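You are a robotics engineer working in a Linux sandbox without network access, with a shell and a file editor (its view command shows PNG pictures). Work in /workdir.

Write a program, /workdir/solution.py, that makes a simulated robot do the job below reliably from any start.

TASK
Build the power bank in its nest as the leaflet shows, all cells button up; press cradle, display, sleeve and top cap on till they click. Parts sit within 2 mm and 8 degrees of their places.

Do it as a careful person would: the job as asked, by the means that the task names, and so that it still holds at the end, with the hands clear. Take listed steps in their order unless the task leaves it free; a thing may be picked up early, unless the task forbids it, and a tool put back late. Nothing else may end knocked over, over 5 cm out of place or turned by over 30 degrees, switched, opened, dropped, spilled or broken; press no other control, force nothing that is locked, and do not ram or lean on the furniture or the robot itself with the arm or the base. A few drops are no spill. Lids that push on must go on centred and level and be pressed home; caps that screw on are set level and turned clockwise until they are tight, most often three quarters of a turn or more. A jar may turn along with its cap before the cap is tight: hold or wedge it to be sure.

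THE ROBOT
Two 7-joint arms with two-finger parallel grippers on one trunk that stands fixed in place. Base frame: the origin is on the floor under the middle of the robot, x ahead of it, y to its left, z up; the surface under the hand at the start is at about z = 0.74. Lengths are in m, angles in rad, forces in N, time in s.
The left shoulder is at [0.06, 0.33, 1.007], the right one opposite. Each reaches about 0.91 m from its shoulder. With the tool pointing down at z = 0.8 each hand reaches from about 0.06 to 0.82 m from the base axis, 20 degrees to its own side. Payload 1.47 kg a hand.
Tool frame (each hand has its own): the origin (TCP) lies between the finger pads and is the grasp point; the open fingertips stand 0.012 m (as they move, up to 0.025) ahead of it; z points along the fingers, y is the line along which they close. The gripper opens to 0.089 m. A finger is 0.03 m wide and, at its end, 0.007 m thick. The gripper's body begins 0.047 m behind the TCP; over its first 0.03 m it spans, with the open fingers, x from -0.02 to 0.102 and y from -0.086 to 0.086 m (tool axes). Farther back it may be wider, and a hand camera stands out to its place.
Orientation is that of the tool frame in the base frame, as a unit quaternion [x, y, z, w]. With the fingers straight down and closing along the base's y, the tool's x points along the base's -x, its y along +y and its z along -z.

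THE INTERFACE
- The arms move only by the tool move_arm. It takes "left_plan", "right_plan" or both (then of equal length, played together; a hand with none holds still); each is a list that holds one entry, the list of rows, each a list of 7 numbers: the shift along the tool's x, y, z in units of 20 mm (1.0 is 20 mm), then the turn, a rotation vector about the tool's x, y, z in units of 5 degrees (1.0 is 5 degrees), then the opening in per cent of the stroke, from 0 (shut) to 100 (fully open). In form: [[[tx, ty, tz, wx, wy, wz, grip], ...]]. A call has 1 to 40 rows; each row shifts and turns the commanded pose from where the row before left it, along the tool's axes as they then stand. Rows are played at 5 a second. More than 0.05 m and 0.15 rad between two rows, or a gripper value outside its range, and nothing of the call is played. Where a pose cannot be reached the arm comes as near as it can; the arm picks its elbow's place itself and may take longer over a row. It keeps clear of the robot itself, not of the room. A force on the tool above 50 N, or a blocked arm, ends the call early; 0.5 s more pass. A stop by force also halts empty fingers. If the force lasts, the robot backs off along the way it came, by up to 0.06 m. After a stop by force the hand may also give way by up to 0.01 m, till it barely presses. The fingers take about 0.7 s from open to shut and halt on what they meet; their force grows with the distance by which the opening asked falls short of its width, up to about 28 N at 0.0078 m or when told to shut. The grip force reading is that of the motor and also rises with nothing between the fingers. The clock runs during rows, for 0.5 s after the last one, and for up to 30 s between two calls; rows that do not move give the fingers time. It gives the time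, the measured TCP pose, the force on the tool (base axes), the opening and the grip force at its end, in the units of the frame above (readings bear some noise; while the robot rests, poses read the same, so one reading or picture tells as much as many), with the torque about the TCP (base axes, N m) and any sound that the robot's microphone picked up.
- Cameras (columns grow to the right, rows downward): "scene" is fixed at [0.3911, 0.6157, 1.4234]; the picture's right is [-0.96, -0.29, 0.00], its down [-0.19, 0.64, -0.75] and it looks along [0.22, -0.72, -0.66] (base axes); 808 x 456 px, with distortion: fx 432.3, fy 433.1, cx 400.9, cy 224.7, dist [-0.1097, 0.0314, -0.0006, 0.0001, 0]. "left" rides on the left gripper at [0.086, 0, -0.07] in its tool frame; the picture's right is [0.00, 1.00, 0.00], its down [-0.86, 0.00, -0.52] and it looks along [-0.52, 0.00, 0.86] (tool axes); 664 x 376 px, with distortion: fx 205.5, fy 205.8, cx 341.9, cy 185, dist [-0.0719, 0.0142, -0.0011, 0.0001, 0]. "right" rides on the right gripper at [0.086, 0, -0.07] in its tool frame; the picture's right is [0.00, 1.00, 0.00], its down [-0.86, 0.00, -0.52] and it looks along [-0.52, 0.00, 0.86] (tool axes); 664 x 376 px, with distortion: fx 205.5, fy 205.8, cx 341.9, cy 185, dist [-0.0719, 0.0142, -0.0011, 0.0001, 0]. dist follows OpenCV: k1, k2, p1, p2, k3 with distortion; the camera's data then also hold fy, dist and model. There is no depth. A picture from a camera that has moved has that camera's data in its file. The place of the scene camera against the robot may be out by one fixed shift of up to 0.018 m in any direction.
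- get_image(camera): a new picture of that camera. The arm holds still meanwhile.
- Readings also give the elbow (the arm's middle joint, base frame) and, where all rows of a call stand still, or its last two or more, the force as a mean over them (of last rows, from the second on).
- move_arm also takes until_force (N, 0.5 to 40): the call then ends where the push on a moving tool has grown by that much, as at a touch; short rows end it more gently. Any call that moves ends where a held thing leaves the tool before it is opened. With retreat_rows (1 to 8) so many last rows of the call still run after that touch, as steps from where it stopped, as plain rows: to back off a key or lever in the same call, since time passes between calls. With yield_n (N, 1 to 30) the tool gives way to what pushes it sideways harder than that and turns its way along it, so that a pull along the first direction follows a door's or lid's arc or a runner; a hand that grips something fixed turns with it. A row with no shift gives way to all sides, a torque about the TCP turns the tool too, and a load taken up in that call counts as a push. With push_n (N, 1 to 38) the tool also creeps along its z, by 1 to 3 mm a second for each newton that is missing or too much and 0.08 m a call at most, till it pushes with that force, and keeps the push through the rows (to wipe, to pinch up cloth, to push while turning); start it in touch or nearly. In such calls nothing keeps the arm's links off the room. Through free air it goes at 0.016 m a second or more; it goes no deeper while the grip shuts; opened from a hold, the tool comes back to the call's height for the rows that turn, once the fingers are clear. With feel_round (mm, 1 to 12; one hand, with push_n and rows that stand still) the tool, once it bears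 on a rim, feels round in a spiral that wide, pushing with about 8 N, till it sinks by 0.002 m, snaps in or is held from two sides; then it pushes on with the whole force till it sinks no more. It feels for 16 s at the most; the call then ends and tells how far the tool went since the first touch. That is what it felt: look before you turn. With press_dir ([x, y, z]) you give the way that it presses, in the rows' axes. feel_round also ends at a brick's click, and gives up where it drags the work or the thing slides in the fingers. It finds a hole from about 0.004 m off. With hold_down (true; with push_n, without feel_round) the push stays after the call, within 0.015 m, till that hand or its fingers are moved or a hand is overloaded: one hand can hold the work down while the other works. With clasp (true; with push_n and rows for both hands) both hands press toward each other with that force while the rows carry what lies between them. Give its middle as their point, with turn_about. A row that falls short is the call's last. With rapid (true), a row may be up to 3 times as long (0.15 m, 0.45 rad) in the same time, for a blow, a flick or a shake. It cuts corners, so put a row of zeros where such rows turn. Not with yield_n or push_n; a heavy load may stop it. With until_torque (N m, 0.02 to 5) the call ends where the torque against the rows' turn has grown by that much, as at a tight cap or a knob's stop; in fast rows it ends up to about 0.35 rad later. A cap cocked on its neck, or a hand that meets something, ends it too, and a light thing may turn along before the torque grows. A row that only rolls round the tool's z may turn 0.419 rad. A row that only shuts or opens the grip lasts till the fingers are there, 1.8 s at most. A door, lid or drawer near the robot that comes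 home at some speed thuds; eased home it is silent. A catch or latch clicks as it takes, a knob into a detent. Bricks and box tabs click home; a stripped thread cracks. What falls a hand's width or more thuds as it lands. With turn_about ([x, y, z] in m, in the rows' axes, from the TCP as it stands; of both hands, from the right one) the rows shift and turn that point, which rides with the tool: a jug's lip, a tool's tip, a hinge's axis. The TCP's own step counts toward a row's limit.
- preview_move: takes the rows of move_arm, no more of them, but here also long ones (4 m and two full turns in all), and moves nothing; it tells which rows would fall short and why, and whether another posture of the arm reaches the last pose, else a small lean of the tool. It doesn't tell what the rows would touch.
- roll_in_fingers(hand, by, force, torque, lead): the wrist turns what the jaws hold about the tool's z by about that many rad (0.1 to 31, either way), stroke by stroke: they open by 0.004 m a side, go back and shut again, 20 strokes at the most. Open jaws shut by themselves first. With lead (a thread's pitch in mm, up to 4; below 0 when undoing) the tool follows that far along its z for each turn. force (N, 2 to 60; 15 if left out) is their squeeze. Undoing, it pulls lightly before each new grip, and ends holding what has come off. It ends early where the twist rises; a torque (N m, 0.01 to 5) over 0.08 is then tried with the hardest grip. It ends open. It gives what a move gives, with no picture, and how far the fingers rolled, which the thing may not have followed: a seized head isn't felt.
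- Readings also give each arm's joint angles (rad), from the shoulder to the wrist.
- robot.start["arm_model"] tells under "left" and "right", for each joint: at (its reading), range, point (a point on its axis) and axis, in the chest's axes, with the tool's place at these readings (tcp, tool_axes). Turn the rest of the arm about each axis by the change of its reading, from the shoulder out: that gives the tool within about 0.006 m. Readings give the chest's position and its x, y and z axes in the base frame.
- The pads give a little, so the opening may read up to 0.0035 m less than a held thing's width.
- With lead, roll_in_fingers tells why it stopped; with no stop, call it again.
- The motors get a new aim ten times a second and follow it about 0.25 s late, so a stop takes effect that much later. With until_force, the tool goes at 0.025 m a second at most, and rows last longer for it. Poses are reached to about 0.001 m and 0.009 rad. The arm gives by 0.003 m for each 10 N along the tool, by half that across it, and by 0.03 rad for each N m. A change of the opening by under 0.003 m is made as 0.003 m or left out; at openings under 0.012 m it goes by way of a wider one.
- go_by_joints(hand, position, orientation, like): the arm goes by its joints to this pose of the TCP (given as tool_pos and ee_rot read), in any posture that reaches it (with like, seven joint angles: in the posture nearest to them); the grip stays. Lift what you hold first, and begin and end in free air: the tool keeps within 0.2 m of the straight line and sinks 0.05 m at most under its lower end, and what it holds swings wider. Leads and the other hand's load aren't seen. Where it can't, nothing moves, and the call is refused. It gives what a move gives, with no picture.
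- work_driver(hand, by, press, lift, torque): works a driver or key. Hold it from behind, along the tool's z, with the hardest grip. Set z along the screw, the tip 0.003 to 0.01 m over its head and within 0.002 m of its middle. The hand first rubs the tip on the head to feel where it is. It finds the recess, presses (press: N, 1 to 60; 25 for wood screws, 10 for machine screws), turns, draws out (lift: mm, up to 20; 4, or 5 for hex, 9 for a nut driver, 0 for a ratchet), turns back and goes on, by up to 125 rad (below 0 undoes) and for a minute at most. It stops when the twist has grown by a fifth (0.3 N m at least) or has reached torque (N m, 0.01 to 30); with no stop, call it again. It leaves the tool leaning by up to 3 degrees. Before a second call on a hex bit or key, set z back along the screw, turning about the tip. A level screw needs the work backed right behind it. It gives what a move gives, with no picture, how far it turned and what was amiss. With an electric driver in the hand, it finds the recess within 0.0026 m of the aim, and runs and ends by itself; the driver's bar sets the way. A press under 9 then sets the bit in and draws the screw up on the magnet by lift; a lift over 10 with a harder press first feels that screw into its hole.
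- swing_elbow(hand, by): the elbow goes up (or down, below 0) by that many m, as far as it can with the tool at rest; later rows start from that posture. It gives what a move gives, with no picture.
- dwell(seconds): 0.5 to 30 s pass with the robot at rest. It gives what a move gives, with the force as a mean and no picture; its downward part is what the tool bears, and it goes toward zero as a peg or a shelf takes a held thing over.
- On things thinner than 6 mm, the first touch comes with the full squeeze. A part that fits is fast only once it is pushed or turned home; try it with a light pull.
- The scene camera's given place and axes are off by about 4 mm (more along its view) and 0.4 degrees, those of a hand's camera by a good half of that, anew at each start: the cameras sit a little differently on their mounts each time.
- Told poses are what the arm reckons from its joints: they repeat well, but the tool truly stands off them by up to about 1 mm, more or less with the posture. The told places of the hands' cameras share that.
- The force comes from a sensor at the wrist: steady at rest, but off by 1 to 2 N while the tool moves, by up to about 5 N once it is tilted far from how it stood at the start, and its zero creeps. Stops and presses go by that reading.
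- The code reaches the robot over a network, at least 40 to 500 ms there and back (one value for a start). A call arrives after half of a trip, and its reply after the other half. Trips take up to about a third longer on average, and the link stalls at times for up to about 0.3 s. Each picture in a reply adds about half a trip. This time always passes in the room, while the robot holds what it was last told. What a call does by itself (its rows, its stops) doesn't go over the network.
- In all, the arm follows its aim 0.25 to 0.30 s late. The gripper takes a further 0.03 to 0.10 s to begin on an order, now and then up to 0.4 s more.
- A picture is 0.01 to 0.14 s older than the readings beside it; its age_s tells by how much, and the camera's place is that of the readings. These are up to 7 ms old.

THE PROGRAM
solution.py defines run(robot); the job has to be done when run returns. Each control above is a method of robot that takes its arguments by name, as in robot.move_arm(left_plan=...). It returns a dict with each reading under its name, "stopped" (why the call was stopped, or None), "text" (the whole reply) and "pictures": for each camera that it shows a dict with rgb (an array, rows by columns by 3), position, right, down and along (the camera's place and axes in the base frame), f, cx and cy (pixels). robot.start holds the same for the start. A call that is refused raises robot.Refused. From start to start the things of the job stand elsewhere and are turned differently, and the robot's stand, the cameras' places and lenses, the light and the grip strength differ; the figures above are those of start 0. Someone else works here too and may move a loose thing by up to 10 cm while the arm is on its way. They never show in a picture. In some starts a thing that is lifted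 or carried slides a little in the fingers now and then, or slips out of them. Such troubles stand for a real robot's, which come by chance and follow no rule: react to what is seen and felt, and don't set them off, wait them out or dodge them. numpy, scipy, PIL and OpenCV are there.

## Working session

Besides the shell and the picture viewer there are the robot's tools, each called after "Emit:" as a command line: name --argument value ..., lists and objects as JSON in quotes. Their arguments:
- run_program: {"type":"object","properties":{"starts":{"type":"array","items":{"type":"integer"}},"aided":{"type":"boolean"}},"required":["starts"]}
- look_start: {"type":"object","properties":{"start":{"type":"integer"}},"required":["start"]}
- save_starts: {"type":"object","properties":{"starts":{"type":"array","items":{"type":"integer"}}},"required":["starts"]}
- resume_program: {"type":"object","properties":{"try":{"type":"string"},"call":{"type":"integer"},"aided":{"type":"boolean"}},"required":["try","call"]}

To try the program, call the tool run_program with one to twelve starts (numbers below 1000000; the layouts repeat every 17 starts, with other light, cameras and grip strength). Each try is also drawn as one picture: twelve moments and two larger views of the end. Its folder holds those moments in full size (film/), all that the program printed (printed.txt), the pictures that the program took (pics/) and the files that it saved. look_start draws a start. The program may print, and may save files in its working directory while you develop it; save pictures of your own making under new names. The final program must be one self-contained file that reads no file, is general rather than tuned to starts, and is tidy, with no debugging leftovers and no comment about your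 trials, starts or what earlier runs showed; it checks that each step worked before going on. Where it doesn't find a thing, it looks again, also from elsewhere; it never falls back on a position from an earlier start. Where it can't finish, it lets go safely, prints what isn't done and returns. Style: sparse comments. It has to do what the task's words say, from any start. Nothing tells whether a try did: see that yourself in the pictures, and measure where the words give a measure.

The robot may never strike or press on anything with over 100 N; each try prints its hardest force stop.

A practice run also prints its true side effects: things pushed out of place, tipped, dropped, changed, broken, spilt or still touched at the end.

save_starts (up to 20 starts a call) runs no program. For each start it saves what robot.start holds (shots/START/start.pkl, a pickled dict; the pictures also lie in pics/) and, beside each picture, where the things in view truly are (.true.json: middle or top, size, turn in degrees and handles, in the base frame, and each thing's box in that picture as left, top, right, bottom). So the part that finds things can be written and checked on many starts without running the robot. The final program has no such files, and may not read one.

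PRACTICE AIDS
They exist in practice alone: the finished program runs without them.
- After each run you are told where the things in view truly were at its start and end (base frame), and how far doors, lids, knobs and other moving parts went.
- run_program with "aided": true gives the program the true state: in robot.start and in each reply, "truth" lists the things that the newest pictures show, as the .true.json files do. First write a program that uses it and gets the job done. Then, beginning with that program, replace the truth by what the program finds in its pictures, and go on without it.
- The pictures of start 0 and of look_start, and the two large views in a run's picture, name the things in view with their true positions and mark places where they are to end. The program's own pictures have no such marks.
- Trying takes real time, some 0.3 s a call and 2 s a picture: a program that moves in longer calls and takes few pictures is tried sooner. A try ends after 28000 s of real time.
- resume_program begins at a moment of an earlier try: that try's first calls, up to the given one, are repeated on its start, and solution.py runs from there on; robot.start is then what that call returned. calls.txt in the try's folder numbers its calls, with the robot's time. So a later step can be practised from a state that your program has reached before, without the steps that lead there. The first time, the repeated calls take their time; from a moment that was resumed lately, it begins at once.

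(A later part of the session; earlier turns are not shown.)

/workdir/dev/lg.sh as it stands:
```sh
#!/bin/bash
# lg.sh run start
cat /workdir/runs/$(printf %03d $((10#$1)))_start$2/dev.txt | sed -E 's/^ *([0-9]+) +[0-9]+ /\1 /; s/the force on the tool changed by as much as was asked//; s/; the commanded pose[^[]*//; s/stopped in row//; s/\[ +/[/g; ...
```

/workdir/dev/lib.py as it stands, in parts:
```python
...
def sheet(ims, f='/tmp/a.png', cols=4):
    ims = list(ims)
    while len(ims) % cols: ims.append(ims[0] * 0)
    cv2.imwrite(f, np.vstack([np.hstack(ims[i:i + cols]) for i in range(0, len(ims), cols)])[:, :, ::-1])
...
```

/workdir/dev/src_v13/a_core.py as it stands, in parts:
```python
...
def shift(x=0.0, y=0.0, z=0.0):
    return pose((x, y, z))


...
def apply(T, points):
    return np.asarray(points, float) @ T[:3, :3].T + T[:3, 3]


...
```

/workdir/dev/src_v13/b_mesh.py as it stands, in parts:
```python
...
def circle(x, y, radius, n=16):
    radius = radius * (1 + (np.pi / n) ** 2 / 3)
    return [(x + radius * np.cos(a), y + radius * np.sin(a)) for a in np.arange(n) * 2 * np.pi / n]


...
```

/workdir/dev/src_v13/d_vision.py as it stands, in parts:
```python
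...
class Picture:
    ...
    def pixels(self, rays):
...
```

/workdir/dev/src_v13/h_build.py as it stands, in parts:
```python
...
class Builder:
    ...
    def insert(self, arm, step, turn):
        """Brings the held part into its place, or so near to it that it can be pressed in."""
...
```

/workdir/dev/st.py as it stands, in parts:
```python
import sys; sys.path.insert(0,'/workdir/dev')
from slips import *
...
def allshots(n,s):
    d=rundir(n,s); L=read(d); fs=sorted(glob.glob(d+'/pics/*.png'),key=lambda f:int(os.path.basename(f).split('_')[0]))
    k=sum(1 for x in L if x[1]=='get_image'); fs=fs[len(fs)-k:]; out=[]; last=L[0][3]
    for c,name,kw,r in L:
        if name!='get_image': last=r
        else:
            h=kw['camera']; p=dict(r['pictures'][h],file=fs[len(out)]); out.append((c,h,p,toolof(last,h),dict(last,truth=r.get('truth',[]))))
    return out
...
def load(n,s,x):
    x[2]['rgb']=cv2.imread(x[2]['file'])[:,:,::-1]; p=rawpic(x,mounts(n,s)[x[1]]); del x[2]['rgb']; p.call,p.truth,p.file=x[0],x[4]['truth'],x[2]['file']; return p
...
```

Emit:
run_program --starts '[138,139,140,141]' --aided true

```text
start 138: the program ran to its end; ended at 1883 s after 964 calls; force stops 0; side effects: none; picture: runs/058_start138/film.png
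truly, at the start (base frame, m): contact plate middle [0.495, 0.145, 0.755], turned -90.0 degrees; lithium cell middle [0.692, -0.018, 0.778], turned 59.0 degrees; lithium cell middle [0.638, -0.025, 0.778], turned -165.0 degrees; lithium cell middle [0.739, 0.033, 0.778], turned 79.0 degrees; lithium cell middle [0.655, -0.304, 0.778], turned 73.0 degrees; lithium cell middle [0.652, 0.022, 0.778], turned -6.0 degrees; lithium cell middle [0.578, -0.098, 0.778], turned -131.0 degrees; lithium cell middle [0.564, -0.142, 0.778], turned -80.0 degrees; lithium cell middle [0.698, -0.239, 0.778], turned -132.0 degrees; cell spacer middle [0.682, 0.112, 0.756], turned -171.0 degrees; contact bar middle [0.485, 0.27, 0.758], turned -90.0 degrees; contact bar middle [0.53, 0.27, 0.758], turned -90.0 degrees; charging board middle [0.6, 0.27, 0.76], turned -90.0 degrees; power button cap middle [0.7, 0.188, 0.751], turned -147.0 degrees; cell cradle middle [0.57, 0.145, 0.76], turned -90.0 degrees; charge display middle [0.555, 0.347, 0.751], turned -56.0 degrees
truly, at the end (base frame, m): charging board middle [0.571, 0.016, 0.837], turned -90.0 degrees; charge display middle [0.571, 0.01, 0.838], turned -90.0 degrees; metal sleeve middle [0.57, 0.015, 0.797], turned 90.0 degrees; top cap middle [0.57, 0.015, 0.841], turned -90.0 degrees; power bank base middle [0.57, 0.015, 0.755], turned -90.0 degrees
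TESTFLIP cradle [574. 150. 838.]; looking again
TESTFLIP spacer [699.  65. 827.]; looking again
TESTFLIP charging board [600. 166. 814.]; looking again
TESTFLIP top cap [656. 162. 816.]; looking again
the top cap was missed; looking again
the power bank is built

start 139: the program ran to its end; ended at 1603 s after 926 calls; force stops 0; side effects: none; picture: runs/058_start139/film.png
truly, at the start (base frame, m): contact plate middle [0.495, 0.095, 0.755], turned -90.0 degrees; lithium cell middle [0.571, 0.04, 0.778], turned -30.0 degrees; lithium cell middle [0.548, 0.088, 0.778], turned -88.0 degrees; lithium cell middle [0.699, 0.077, 0.778], turned -116.0 degrees; lithium cell middle [0.622, -0.334, 0.778], turned 42.0 degrees; lithium cell middle [0.69, 0.004, 0.778], turned 117.0 degrees; lithium cell middle [0.564, -0.166, 0.778], turned 149.0 degrees; lithium cell middle [0.614, -0.187, 0.778], turned 80.0 degrees; lithium cell middle [0.581, -0.42, 0.749], turned 177.0 degrees; cell spacer middle [0.65, 0.095, 0.756], turned -90.0 degrees; contact bar middle [0.485, 0.22, 0.758], turned -90.0 degrees; contact bar middle [0.53, 0.22, 0.758], turned -90.0 degrees; charging board middle [0.6, 0.22, 0.76], turned -90.0 degrees; cell cradle middle [0.68, -0.083, 0.76], turned 179.0 degrees; charge display middle [0.718, 0.318, 0.745], turned 83.0 degrees; metal sleeve middle [0.45, -0.187, 0.769], turned -139.0 degrees
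truly, at the end (base frame, m): metal sleeve middle [0.571, -0.035, 0.797], turned 90.0 degrees; top cap middle [0.571, -0.035, 0.841], turned -90.0 degrees; power bank base middle [0.571, -0.035, 0.755], turned -90.0 degrees
TESTFLIP cradle [674. -62. 838.]; looking again
TESTFLIP spacer [663.  97. 826.]; looking again
TESTFLIP charging board [620. 174. 814.]; looking again
TESTFLIP top cap [ 496. -180.  816.]; looking again
the power bank is built

start 140: the program ran to its end; ended at 1503 s after 978 calls; force stops 0; side effects: none; picture: runs/058_start140/film.png
truly, at the start (base frame, m): contact plate middle [0.545, 0.045, 0.755], turned -90.0 degrees; lithium cell middle [0.775, -0.095, 0.778], turned 146.0 degrees; lithium cell middle [0.761, -0.001, 0.778], turned -5.0 degrees; lithium cell middle [0.786, -0.193, 0.778], turned -55.0 degrees; lithium cell middle [0.692, -0.359, 0.778], turned 8.0 degrees; lithium cell middle [0.753, -0.134, 0.778], turned 126.0 degrees; lithium cell middle [0.623, -0.222, 0.778], turned 160.0 degrees; lithium cell middle [0.718, -0.127, 0.778], turned 13.0 degrees; lithium cell middle [0.606, -0.321, 0.778], turned -102.0 degrees; cell spacer middle [0.747, 0.129, 0.756], turned -40.0 degrees; contact bar middle [0.535, 0.17, 0.758], turned -90.0 degrees; contact bar middle [0.58, 0.17, 0.758], turned -90.0 degrees; charging board middle [0.65, 0.17, 0.76], turned -90.0 degrees; power button cap middle [0.688, -0.081, 0.751], turned 153.0 degrees; cell cradle middle [0.642, 0.059, 0.76], turned 158.0 degrees; charge display middle [0.646, 0.236, 0.751], turned 112.0 degrees
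truly, at the end (base frame, m): lithium cell middle [0.61, -0.095, 0.791], turned -15.0 degrees; lithium cell middle [0.61, -0.075, 0.791], turned 89.0 degrees; lithium cell middle [0.63, -0.054, 0.791], turned 92.0 degrees; lithium cell middle [0.61, -0.054, 0.791], turned 88.0 degrees; lithium cell middle [0.61, -0.115, 0.791], turned -111.0 degrees; cell spacer middle [0.62, -0.085, 0.825], turned -90.0 degrees; contact bar middle [0.61, -0.085, 0.828], turned -90.0 degrees; contact bar middle [0.631, -0.085, 0.828], turned -90.0 degrees; charging board middle [0.405, 0.051, 0.743], turned -178.0 degrees; power button cap middle [0.688, -0.081, 0.751], turned 153.0 degrees; cell cradle middle [0.62, -0.085, 0.77], turned 90.0 degrees; charge display middle [0.646, 0.236, 0.751], turned 112.0 degrees; metal sleeve middle [0.54, -0.196, 0.769], turned 115.0 degrees; top cap middle [0.436, -0.129, 0.746], turned -121.0 degrees
TESTFLIP cradle [ 544. -370.  838.]; looking again
the spacer is not where it was seen; looking again
the contact bar slipped out of the fingers; looking again
the contact bar slipped out of the fingers; looking again
TESTFLIP charging board [650.  86. 814.]; looking again
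the charging board slipped out of the fingers; looking again
the charging board is not to be seen; looking again
the charging board is not to be seen; looking again
the charging board is not to be seen; looking again
the charging board is not to be seen; looking again
the charging board is not to be seen; looking again
the charging board is not to be seen; looking again
not done: charging board, display, button, sleeve, top cap

start 141: the program ran to its end; ended at 2233 s after 1010 calls; force stops 0; side effects: none; picture: runs/058_start141/film.png
truly, at the start (base frame, m): contact plate middle [0.495, 0.145, 0.755], turned -90.0 degrees; lithium cell middle [0.629, 0.067, 0.778], turned -111.0 degrees; lithium cell middle [0.655, 0.01, 0.778], turned 27.0 degrees; lithium cell middle [0.578, -0.192, 0.778], turned 16.0 degrees; lithium cell middle [0.595, -0.284, 0.778], turned 51.0 degrees; lithium cell middle [0.621, -0.038, 0.778], turned -157.0 degrees; lithium cell middle [0.721, 0.029, 0.778], turned 168.0 degrees; lithium cell middle [0.734, -0.133, 0.778], turned -132.0 degrees; lithium cell middle [0.701, -0.251, 0.778], turned -141.0 degrees; cell spacer middle [0.654, 0.119, 0.756], turned -8.0 degrees; contact bar middle [0.485, 0.27, 0.758], turned -90.0 degrees; contact bar middle [0.53, 0.27, 0.758], turned -90.0 degrees; charging board middle [0.6, 0.27, 0.76], turned -90.0 degrees; power button cap middle [0.7, 0.206, 0.751], turned 96.0 degrees; cell cradle middle [0.57, 0.145, 0.76], turned -90.0 degrees; charge display middle [0.724, 0.284, 0.751], turned 171.0 degrees
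truly, at the end (base frame, m): charging board middle [0.569, 0.016, 0.837], turned -90.0 degrees; power button cap middle [0.569, -0.013, 0.838], turned -46.0 degrees; charge display middle [0.569, 0.01, 0.838], turned 90.0 degrees; metal sleeve middle [0.57, 0.015, 0.797], turned 90.0 degrees; top cap middle [0.57, 0.015, 0.841], turned -90.0 degrees; power bank base middle [0.57, 0.015, 0.755], turned -90.0 degrees
TESTFLIP cradle [ 564. -112.  838.]; looking again
TESTFLIP spacer [671. 119. 827.]; looking again
TESTFLIP charging board [620. 244. 814.]; looking again
the charging board does not go in; looking again
the top cap was missed; looking again
the power bank is built
```

```bash
cd /workdir; for s in 138 139 141; do echo "#### $s"; W=135 dev/lg.sh 58 $s | awk '/TESTFLIP (cradle|spacer|charging|top)/{p=1} /STEP (2|11|14) /{p=0} p' | grep -E "STEP|HUNT|sight|TROUBLE|inspect|grasp|lower|FEEL|BOTH|heard|gripped" | cut -c1-130; done
```

```text
#### 138
96 TROUBLE TESTFLIP cradle [574. 150. 838.]
130 HUNT cradle True 0.72 [573.72 149.77 759.8] 180 [573.82 149.64 760.38] 180.0
130 == STEP 1 cradle cpu 40
130 grasp left STAGE 1.6 [0. 0. -11.82] 0 42
130 grasp right STAGE 0.2 [-0. 0. 39.72] 0 42
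133 sight cradle 0.69 [-0.03 0.2 0.1 -0. -0. -0.05] [574.01 149.72 760.28] 180.0 1
140 gripped 42.4 [0.43 -0.08 -0.27] [0.1 0.2 0.1]
153 gripped 42.4 [-0.27 0.08 -0.3] [1.5 0.9 0.8]
165 == STEP 1 cradle cpu 45
165 grasp right direct 0.9 [-0. 0. 39.72] 0 42
167 sight cradle 0.65 [0.23 -0.68 0.05 -0. -0. -0.15] [493.28 -99.81 760.43] 0.0 1
174 gripped 42.4 [0.22 0.19 0.5] [-0.5 -0.1 0.]
182 lower [-0.16 -0.08 1.41] [-0.3 -0.6 0.9]
188 >>> heard: snap
379 TROUBLE TESTFLIP spacer [699. 65. 827.]
413 HUNT spacer True 0.77 [689.78 65.72 766.99] 90 [690.02 65.09 767.28] 90.0
413 == STEP 10 spacer cpu 83
413 grasp left STAGE 8.0 [0. 12.3 10.4] 0 83
413 grasp right STAGE 0.1 [-0. 0. 26.02] 0 42
416 sight spacer 0.82 [-0.6 -0.06 0.26 0. 0.11 -0.] [689.76 65.66 767.22] 90.0 1
420 gripped 83.2 [0.29 0.18 -0.09] [0.1 0. 0.3]
432 gripped 42.4 [0.16 0.22 -0.21] [1.1 0.5 1.1]
443 == STEP 10 spacer cpu 90
443 grasp right direct 0.8 [-0. 0. 26.02] 0 42
445 sight spacer 0.82 [0.82 0.59 -0.1 -0. -0. -0.05] [554.11 -130.12 756.13] 0.0 1
449 gripped 42.4 [0.49 0.28 -0.1] [0.1 0.3 0.2]
457 lower [0.5 0.24 0.03] [0. 0.2 0.8]
460 inspect spacer 0.55 [-0.16 0.08 -0.45 0.13 0.68 0.04] 0.55
536 TROUBLE TESTFLIP charging board [600. 166. 814.]
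568 HUNT charging board True 0.5 [600.95 168.34 752.23] 0 [599.76 165.95 749.63] 172.5
568 == STEP 13 charging board cpu 125
568 grasp right STAGE 11.0 [6.04 0. -19.84] 23 37
568 grasp left STAGE 8.7 [-20. 0. 20.27] 0 37
575 sight charging board 0.51 [-0. -0.09 -1.07 -0.25 0.23 -0.05] [599.71 166.12 750.7] 172.7 2
580 gripped 36.7 [0.24 0.24 0.29] [0.5 0.3 0.3]
593 gripped 36.7 [-0.28 0.08 -0.28] [0.3 1.5 3.3]
605 == STEP 13 charging board cpu 133
605 grasp left direct 0.9 [-0. 0. 20.27] 0 37
607 sight charging board 0.49 [0.16 -0.41 -0.01 -0. -0. -0.13] [599.12 270.2 760.28] 0.0 1
611 gripped 36.7 [-0.68 0.12 -0.01] [0.1 -0.2 0.7]
619 lower [0.46 -0.59 0.29] [-0.3 0. 1.]
622 inspect charging board 0.43 [0.26 -0.29 1.16 1.15 -2.51 -0.51] 0.26
790 TROUBLE TESTFLIP top cap [656. 162. 816.]
824 HUNT top cap True 0.6 [656.9 162.75 752.36] 180 [656.61 162.29 752.86] 180.0
824 == STEP 17 top cap cpu 210
824 grasp left STAGE 7.1 [-28. 0. -12.15] 0 47
824 grasp right STAGE 3.0 [5.34 0. 28.79] 10 47
827 sight top cap 0.54 [0.59 -0.5 -0.04 -0. -0. -0.02] [657.33 162.03 752.91] 180.0 1
829 BOTH 0.43 [0.92 0.32 15.62 177.69 -0.32 3.17]
829 == STEP 17 top cap cpu 236
829 grasp left direct 0.7 [-0. 0. 29.05] 3 47
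833 sight top cap 0.47 [2.38 8. -0.14 -1.13 -2.87 2.69] [665.88 163.35 749.66] 3.4 2
833 == STEP 17 top cap cpu 242
833 grasp left direct 0.8 [-0. 0. 29.05] 3 47
837 sight top cap 0.45 [7.28 0.43 -2.99 -3.01 -7.49 3.3] [669.89 158.26 746.64] 10.3 2
839 BOTH 0.42 [4.89 1.6 -3.07 -4.07 -10.56 -0.08]
839 == STEP 17 top cap cpu 245
839 grasp left direct 10.0 [31.58 0. 30.87] 14 47
843 sight top cap 0.4 [2.9 9.69 0.69 1.41 -4.82 2.49] [682.73 159.87 743.38] 25.0 2
843 == STEP 17 top cap cpu 250
843 grasp left direct 8.7 [27.49 0. 30.04] 11 47
847 sight top cap 0.39 [1.79 -0.59 -0.97 8.94 -6.29 -179.34] [683.45 158.59 742.92] 31.8 2
847 == STEP 17 top cap cpu 256
847 grasp left STAGE 10.9 [-35.5 0. 30.04] 23 47
852 sight top cap 0.35 [-4.94 -10.46 0.17 0.03 2.95 0.58] [694.42 161.82 742.71] 34.5 2
852 == STEP 17 top cap cpu 261
852 grasp left STAGE 11.0 [-35.5 0. 30.04] 26 47
856 sight top cap 0.36 [-0.85 -1.55 -0.02 -0.54 2. 3.25] [695.96 162.3 742.65] 36.1 2
858 BOTH 0.34 [-3.46 -5.78 -2.11 -0.18 2.18 -2.46]
861 gripped 38.1 [-0.23 -0.4 -0.36] [-0.1 0.2 0.5]
862 TROUBLE the top cap was missed
897 HUNT top cap True 0.62 [667.24 232.79 752.5] 180 [667.31 232.59 752.86] 180.0
897 == STEP 17 top cap cpu 316
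897 grasp left STAGE 7.8 [28. 0. -12.15] 0 47
897 grasp right STAGE 3.0 [-5.34 0. 28.79] 10 47
900 sight top cap 0.54 [0.5 -0.26 -0.04 -0. -0. -0.03] [667.76 232.26 752.91] 180.0 1
904 gripped 46.7 [-0.1 -0.67 -0.36] [-0.1 -0.2 0.3]
917 gripped 46.7 [-0.51 0.36 -0.59] [1.9 1.1 0.5]
930 == STEP 17 top cap cpu 351
930 grasp left direct 1.8 [-0. 0. 29.05] 0 47
935 sight top cap 0.58 [-0.69 -0.69 0.03 -0. -0. 0.18] [596.14 163.33 752.9] 0.0 1
939 gripped 46.7 [-0.04 0.43 0.17] [-0.3 0.4 0.3]
946 lower [0.08 -0.57 1.96] [-0.6 0. 0.9]
949 inspect top cap 0.63 [0.42 0.09 1.64 0.1 -0.04 0.26] 0.52
955 >>> heard: snap
#### 139
96 TROUBLE TESTFLIP cradle [674. -62. 838.]
130 HUNT cradle True 0.64 [674.55 -62.35 759.45] 180 [674.5 -62.17 760.19] 180.0
130 == STEP 1 cradle cpu 48
130 grasp right STAGE 2.2 [0. 0. -15.42] 0 42
130 grasp left STAGE 1.6 [-2.03 0. 39.5] 10 42
133 sight cradle 0.57 [-0.11 -0.43 0.1 0. 0. 0.02] [674.19 -61.85 760.08] 180.0 1
137 gripped 42.5 [0.19 -0.3 0.] [-0.3 0.6 0.]
150 gripped 42.5 [0.48 0.51 -0.77] [-1.2 0.1 0.6]
162 == STEP 1 cradle cpu 59
162 grasp right direct 1.2 [-0. 0. 39.72] 0 42
167 sight cradle 0.63 [0.48 -0.08 -0.2 0. -0. 0.25] [673.68 -62.95 759.99] 0.0 1
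174 gripped 42.5 [0.07 -0.21 -0.8] [-0.3 0.7 -0.4]
182 lower [-0.04 -0.17 0.98] [0.4 1. 0.6]
187 >>> heard: snap
401 TROUBLE TESTFLIP spacer [663. 97. 826.]
435 HUNT spacer True 0.75 [664.42 96.75 755.87] 180 [664.38 96.63 756.04] 180.0
435 == STEP 10 spacer cpu 117
435 grasp left STAGE 6.0 [0. 0. -6.4] 0 83
435 grasp right STAGE 0.9 [-0. 0. 26.02] 0 42
438 sight spacer 0.75 [0.22 0.18 -0.07 -0. 0. 0.04] [664.16 96.81 756.11] 180.0 1
442 gripped 83.1 [0.07 0.42 -0.11] [0.3 -1.2 0.7]
455 gripped 42.5 [0.07 0.1 -0.] [-0.9 -0.4 -0.1]
467 == STEP 10 spacer cpu 133
467 grasp left direct 1.2 [-0. 0. 26.02] 0 42
472 sight spacer 0.83 [-0.23 -0.03 -0.02 0. 0. -0.26] [583.38 107.5 756.02] 0.0 1
476 gripped 42.5 [0.2 0.06 -0.19] [-0.1 -0.9 0.]
484 lower [0.13 -0.22 -0.14] [0. -0.9 0.8]
487 inspect spacer 0.59 [-0. 0.3 0.12 -0.79 -0.6 -0.01] 0.61
560 TROUBLE TESTFLIP charging board [620. 174. 814.]
594 HUNT charging board True 0.5 [620.32 175.2 752.13] 180 [620.11 175.02 752.1] 180.0
594 == STEP 13 charging board cpu 163
594 grasp left STAGE 7.1 [-28. 0. -19.57] 0 37
594 grasp right STAGE 11.4 [15.23 0. 20.16] 20 37
597 sight charging board 0.41 [-0.15 0. -0.03 -0. 0. 0.15] [620.24 174.95 752.13] 180.0 1
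604 gripped 36.9 [-0.42 -0.27 -0.42] [-0.4 -0.7 0.6]
617 gripped 37.2 [-0.29 -0.28 -0.3] [-0.7 -0.1 -0.6]
628 == STEP 13 charging board cpu 169
628 grasp left direct 1.0 [-0. 0. 20.27] 0 37
633 sight charging board 0.47 [0.99 0.1 -0. 0. -0. 0.03] [599.91 219.05 760.09] 0.0 1
640 gripped 36.9 [0.11 0.08 0.26] [-0.5 -0.4 0.8]
648 lower [0.51 0.12 -0.13] [-0.8 -0.6 0.9]
651 inspect charging board 0.42 [0.04 -0.38 0.93 1.47 -1.93 -0.84] 0.27
821 TROUBLE TESTFLIP top cap [496. -180. 816.]
855 HUNT top cap True 0.59 [496.85 -180.01 752.16] 180 [496.68 -179.84 752.67] 180.0
855 == STEP 17 top cap cpu 268
855 grasp left STAGE 8.1 [-28. 0. -12.15] 0 47
855 grasp right STAGE 1.3 [8. 0. 29.05] 0 47
860 sight top cap 0.45 [0.97 -0.37 0.01 0. 0. -0.05] [497.49 -180.49 752.66] 180.0 1
867 gripped 46.8 [-0.32 -0.06 -0.29] [-0.1 -0.2 0.3]
880 gripped 46.8 [-0.12 0.21 0.02] [-0.3 -0.1 -1.4]
892 == STEP 17 top cap cpu 291
892 grasp right direct 1.4 [-0. 0. 29.05] 0 47
894 sight top cap 0.57 [1.94 0.33 0.03 -0. -0. -0.14] [548.33 -219.28 752.7] 0.0 1
898 gripped 46.8 [0.37 0.12 -0.16] [-0.4 -0.2 -1.2]
905 lower [0.12 0.22 1.62] [-0.1 -0.3 -0.8]
908 inspect top cap 0.66 [-0.66 -0.22 1.22 -0.41 -0.72 -0.22] 0.58
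917 >>> heard: snap
#### 141
93 TROUBLE TESTFLIP cradle [564. -112. 838.]
127 HUNT cradle True 0.69 [563.36 -113.03 759.56] 180 [563.62 -112.66 760.14] 180.0
127 == STEP 1 cradle cpu 41
127 grasp left STAGE 2.8 [0. 0. -15.42] 0 42
127 grasp right STAGE 0.0 [-0. 0. 39.72] 0 42
132 sight cradle 0.55 [0.02 0.22 0. 0. -0. 0.35] [563.64 -112.88 760.14] 180.0 1
137 gripped 42.4 [0.14 0.28 0.01] [0. 0.4 0.2]
150 gripped 42.4 [0.42 -0.36 -0.63] [0.5 1.5 -0.8]
162 == STEP 1 cradle cpu 46
162 grasp right direct 0.7 [-0. 0. 39.72] 0 42
164 sight cradle 0.63 [-0.03 -0.1 -0.01 0. 0. -0.27] [493.48 -272.59 760.13] 0.0 1
169 gripped 42.4 [0.32 0.51 0.16] [0. -0.3 -0.3]
177 lower [-0.04 0.5 1.36] [0.2 -0.5 0.3]
182 >>> heard: snap
376 TROUBLE TESTFLIP spacer [671. 119. 827.]
408 HUNT spacer True 0.64 [679.87 122.47 766.57] 90 [680.18 122.65 767.04] 90.0
408 == STEP 10 spacer cpu 98
408 grasp right STAGE 9.6 [0. 13.41 2.66] 30 83
408 grasp left STAGE 0.0 [-0. 0. 26.02] 0 42
413 sight spacer 0.82 [0.49 -0.03 -0.3 0. 0.08 0.] [679.67 122.93 767.01] 90.0 1
417 gripped 83.2 [0.07 0.03 0.22] [-0.5 0.2 -0.8]
429 gripped 42.4 [-0.27 -0.05 0.1] [0.8 1. 0.5]
441 == STEP 10 spacer cpu 108
441 grasp left direct 0.6 [-0. 0. 26.02] 0 42
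443 sight spacer 0.82 [-0.1 0.51 0.01 0. 0. -0.12] [583.39 156.78 756.] 0.0 1
447 gripped 42.4 [-0.1 0.35 -0.09] [-0.3 0.2 -0.1]
455 lower [0.73 -0.09 0.23] [-0.2 -0.1 -0.1]
458 inspect spacer 0.55 [0.06 0.03 0.16 0.06 -0.06 0.17] 0.6
530 TROUBLE TESTFLIP charging board [620. 244. 814.]
562 HUNT charging board True 0.52 [622.16 245.08 759.87] 9 [619.74 243.99 761.36] 2.5
562 == STEP 13 charging board cpu 137
562 grasp left direct 6.2 [15.69 0. 21.58] 8 37
567 sight charging board 0.6 [1.07 0.35 1.9 -1.19 0.68 -0.07] [620.17 242.92 763.31] 1.7 2
571 gripped 36.9 [-0.34 0.26 -0.32] [-1.1 0.6 2.1]
579 lower [0.6 -0.13 4.58] [0. 0.1 -0.1]
580 FEEL [1.1 -1.53 4.88] [0.9 0.6 3.8] 
588 lower [0.56 -0.17 4.73] [-0.1 0.2 0.1]
589 FEEL [0.86 -1.67 4.63] [0.5 0.1 2.9] 
597 lower [-0.09 -0.12 4.5] [-0.1 -0.3 0.2]
598 FEEL [-0.59 -1.42 4.5] [0.4 -1. 2.6] 
606 lower [-0.26 -0.95 4.29] [0.2 0.1 -0.4]
607 FEEL [-0.96 -1.45 4.39] [0.3 -0.6 2.7] 
608 TROUBLE the charging board does not go in
649 HUNT charging board True 0.53 [601.35 273.56 756.32] 171 [600.98 272.44 756.77] 171.6
649 == STEP 13 charging board cpu 158
649 grasp right STAGE 10.1 [-33.06 0. -8.73] 37 37
649 grasp left STAGE 5.7 [16. 0. 20.27] 0 37
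656 sight charging board 0.55 [0.64 -0.19 0.01 -0.2 -0.24 -0.09] [600.82 273.04 756.67] 171.4 2
660 gripped 36.9 [-0.09 -0.25 -0.81] [0.4 0. -0.2]
673 gripped 36.9 [0.48 -0.44 -0.24] [1.3 0.8 0.7]
685 == STEP 13 charging board cpu 165
685 grasp left direct 1.0 [-0. 0. 20.27] 0 37
687 sight charging board 0.46 [-0.76 0.27 -0. 0. -0. 0.47] [600.94 271.46 760.05] 0.0 1
691 gripped 36.9 [0.13 -0.44 0.56] [-0.2 0.4 0.1]
699 lower [0.34 -0.38 0.28] [-0.2 0.1 0.6]
702 inspect charging board 0.35 [0.42 -0.3 1.35 0.4 -1.71 -0.29] 0.21
```

```bash
cd /workdir; W=135 dev/lg.sh 58 140 | awk '/STEP 10 /{p=1} p' | grep -E "STEP|HUNT|sight|TROUBLE|inspect|grasp|lower|FEEL|BOTH|heard|gripped|TESTF" | cut -c1-130
```

```text
352 == STEP 10 spacer cpu 58
352 TESTFLIP plan spacer 90 2 15.065771749694306
359 sight spacer 0.35 [4.76 -5.82 -0.3 -2.29 0.79 5.53] [746.5 136.65 755.74] 2.4 2
359 TROUBLE the spacer is not where it was seen
393 HUNT spacer True 0.82 [734.94 196.23 755.88] 0 [735.11 196.17 756.05] 0.0
393 == STEP 10 spacer cpu 75
393 grasp left direct 0.9 [-0. 0. 26.02] 0 42
396 sight spacer 0.81 [0.3 -0.06 -0.04 0. 0. -0.04] [734.91 196.4 756.01] 0.0 1
403 gripped 42.5 [-0.37 -0.13 0.19] [0.4 0.3 0.3]
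411 lower [0.4 -0.42 -0.26] [0.4 0.2 0.7]
414 inspect spacer 0.57 [0.28 0.28 -0.13 -0.14 0.14 -0.02] 0.57
414 == STEP 11 contact bar cpu 78
414 grasp left direct 3.9 [-0.27 0. 29.09] 10 2
417 sight contact bar 0.82 [0.63 -0.43 0.01 -0. 0. -0.11] [580.18 170.78 758.01] 0.0 1
421 gripped 2.0 [0.11 0.3 -0.11] [0.4 -0.4 -0.4]
429 lower [0.51 -0.58 0.11] [0.2 -0.2 0.1]
432 inspect contact bar 0.58 [0.39 -0.19 0.04 0.19 0.03 0.49] 0.39
432 == STEP 12 contact bar cpu 80
432 grasp left direct 1.8 [-0. 0. 28.64] 0 2
435 sight contact bar 0.81 [0.71 -0.55 0.01 -0. 0. 0.02] [535.33 170.8 758.01] 0.0 1
439 gripped 2.0 [0.28 0.24 -0.09] [0.7 0.2 0.]
441 TROUBLE the contact bar slipped out of the fingers
476 HUNT contact bar True 0.83 [535.08 170.78 757.76] 0 [535.11 170.79 758.] 0.0
476 == STEP 12 contact bar cpu 89
476 grasp left direct 1.8 [-0. 0. 28.64] 0 2
479 sight contact bar 0.82 [-0.1 0.07 0.02 -0. 0. -0.09] [535.18 170.89 758.02] 0.0 1
486 gripped 2.0 [-0.12 0.6 0.51] [0.6 0.2 0.]
488 TROUBLE the contact bar slipped out of the fingers
522 HUNT contact bar True 0.81 [536.93 170.14 757.94] 0 [537.05 170.07 758.] 0.0
522 == STEP 12 contact bar cpu 97
522 grasp left direct 1.8 [-0. 0. 28.64] 0 2
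525 sight contact bar 0.8 [0.14 0.07 0.01 0. 0. -0.04] [536.98 170.21 758.02] 0.0 1
532 gripped 2.0 [-0.11 0.09 -0.39] [0.7 0.5 0.1]
540 lower [0.25 -0.33 -0.09] [0.4 0.4 0.6]
543 inspect contact bar 0.57 [0.03 0.08 0.23 0.19 -0.71 0.32] 0.41
543 == STEP 13 charging board cpu 99
543 TESTFLIP plan charging board 180 2 15.035624305929746
546 sight charging board 0.49 [-0.04 0.18 -0.01 -0. 0. -0.06] [650.13 170.49 760.1] 0.0 1
550 gripped 36.7 [0.33 0.23 0.25] [0.6 0.3 0.]
563 gripped 36.7 [0.26 0.46 -0.37] [0. 1.2 1.]
575 TROUBLE TESTFLIP charging board [650. 86. 814.]
607 HUNT charging board True 0.44 [653.26 90.12 758.21] 5 [650.29 84.95 749.29] 173.3
607 == STEP 13 charging board cpu 123
607 grasp right STAGE 7.6 [24. 0. -20.27] 7 37
607 grasp left STAGE 3.3 [-12. 0. 20.27] 0 37
614 sight charging board 0.49 [-0.12 0.77 -0.89 1.16 0.39 -0.12] [649.72 85.26 750.19] 173.7 2
621 gripped 37.2 [0.39 0.26 0.04] [0.4 0.3 0.9]
624 >>> heard: thud
624 TROUBLE the charging board slipped out of the fingers
682 == STEP 13 charging board cpu 140
682 TROUBLE the charging board is not to be seen
740 == STEP 13 charging board cpu 152
740 TROUBLE the charging board is not to be seen
798 == STEP 13 charging board cpu 163
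798 TROUBLE the charging board is not to be seen
856 == STEP 13 charging board cpu 173
856 TROUBLE the charging board is not to be seen
914 == STEP 13 charging board cpu 184
914 TROUBLE the charging board is not to be seen
972 == STEP 13 charging board cpu 194
972 TROUBLE the charging board is not to be seen
```

```bash
cd /workdir; grep -n "likely" runs/058_start140/quiet.txt | tail -24; cat > /tmp/c8.py <<'E'
import sys; sys.path.insert(0,'/workdir/dev')
from st import *
S=allshots(58,140); ims=[]
T=shift(.405,.051,.743)
for x in S:
    if 624<x[0]<=682:
        p=load(58,140,x); u=p.pixels(apply(inv(p.frame),T[:3,3])[None])[0]
        im=cv2.imread(p.file)[:,:,::-1].copy()
        if 0<u[0]<664 and 0<u[1]<376:
            cv2.putText(im,str(x[0]),(5,20),0,.7,(255,0,0),2); cv2.circle(im,tuple(int(v) for v in u),45,(255,0,255),1); ims.append(im)
sheet(ims[:9],cols=3); print(len(ims))
E
python3 /tmp/c8.py
```

```text
45: 128   207   likely cradle 0.91 0.78 [ 543.74 -370.67  759.61] 180 8
56: 385   608   likely spacer 0.97 0.81 [734.94 196.23 755.88] 0 8
65: 468   735   likely contact bar 0.96 0.81 [535.08 170.78 757.76] 0 8
74: 514   809   likely contact bar 0.95 0.8 [536.93 170.14 757.94] 0 8
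82: 601   964   likely charging board 0.7 0.27 [653.26  90.12 758.21] 5 1
83: 601   964   likely charging board 0.7 0.0 [620.71 -84.2  840.61] 0 1
91: 650  1050   likely charging board 0.7 0.0 [620.71 -84.2  840.61] 0 1
92: 682  1089   likely charging board 0.7 0.0 [620.71 -84.2  840.61] 0 1
93: 682  1089   likely charging board 0.7 0.0 [620.71 -84.2  840.61] 0 1
101: 708  1129   likely charging board 0.7 0.0 [620.71 -84.2  840.61] 0 1
102: 740  1171   likely charging board 0.7 0.0 [620.71 -84.2  840.61] 0 1
103: 740  1171   likely charging board 0.7 0.0 [620.71 -84.2  840.61] 0 1
111: 766  1208   likely charging board 0.7 0.0 [620.71 -84.2  840.61] 0 1
112: 798  1249   likely charging board 0.7 0.0 [620.71 -84.2  840.61] 0 1
113: 798  1249   likely charging board 0.7 0.0 [620.71 -84.2  840.61] 0 1
121: 824  1287   likely charging board 0.7 0.0 [620.71 -84.2  840.61] 0 1
122: 856  1329   likely charging board 0.7 0.0 [620.71 -84.2  840.61] 0 1
123: 856  1329   likely charging board 0.7 0.0 [620.71 -84.2  840.61] 0 1
131: 882  1365   likely charging board 0.7 0.0 [620.71 -84.2  840.61] 0 1
132: 914  1402   likely charging board 0.7 0.0 [620.71 -84.2  840.61] 0 1
133: 914  1402   likely charging board 0.7 0.0 [620.71 -84.2  840.61] 0 1
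141: 940  1441   likely charging board 0.7 0.0 [620.71 -84.2  840.61] 0 1
142: 972  1484   likely charging board 0.7 0.0 [620.71 -84.2  840.61] 0 1
143: 972  1484   likely charging board 0.7 0.0 [620.71 -84.2  840.61] 0 1
18
```

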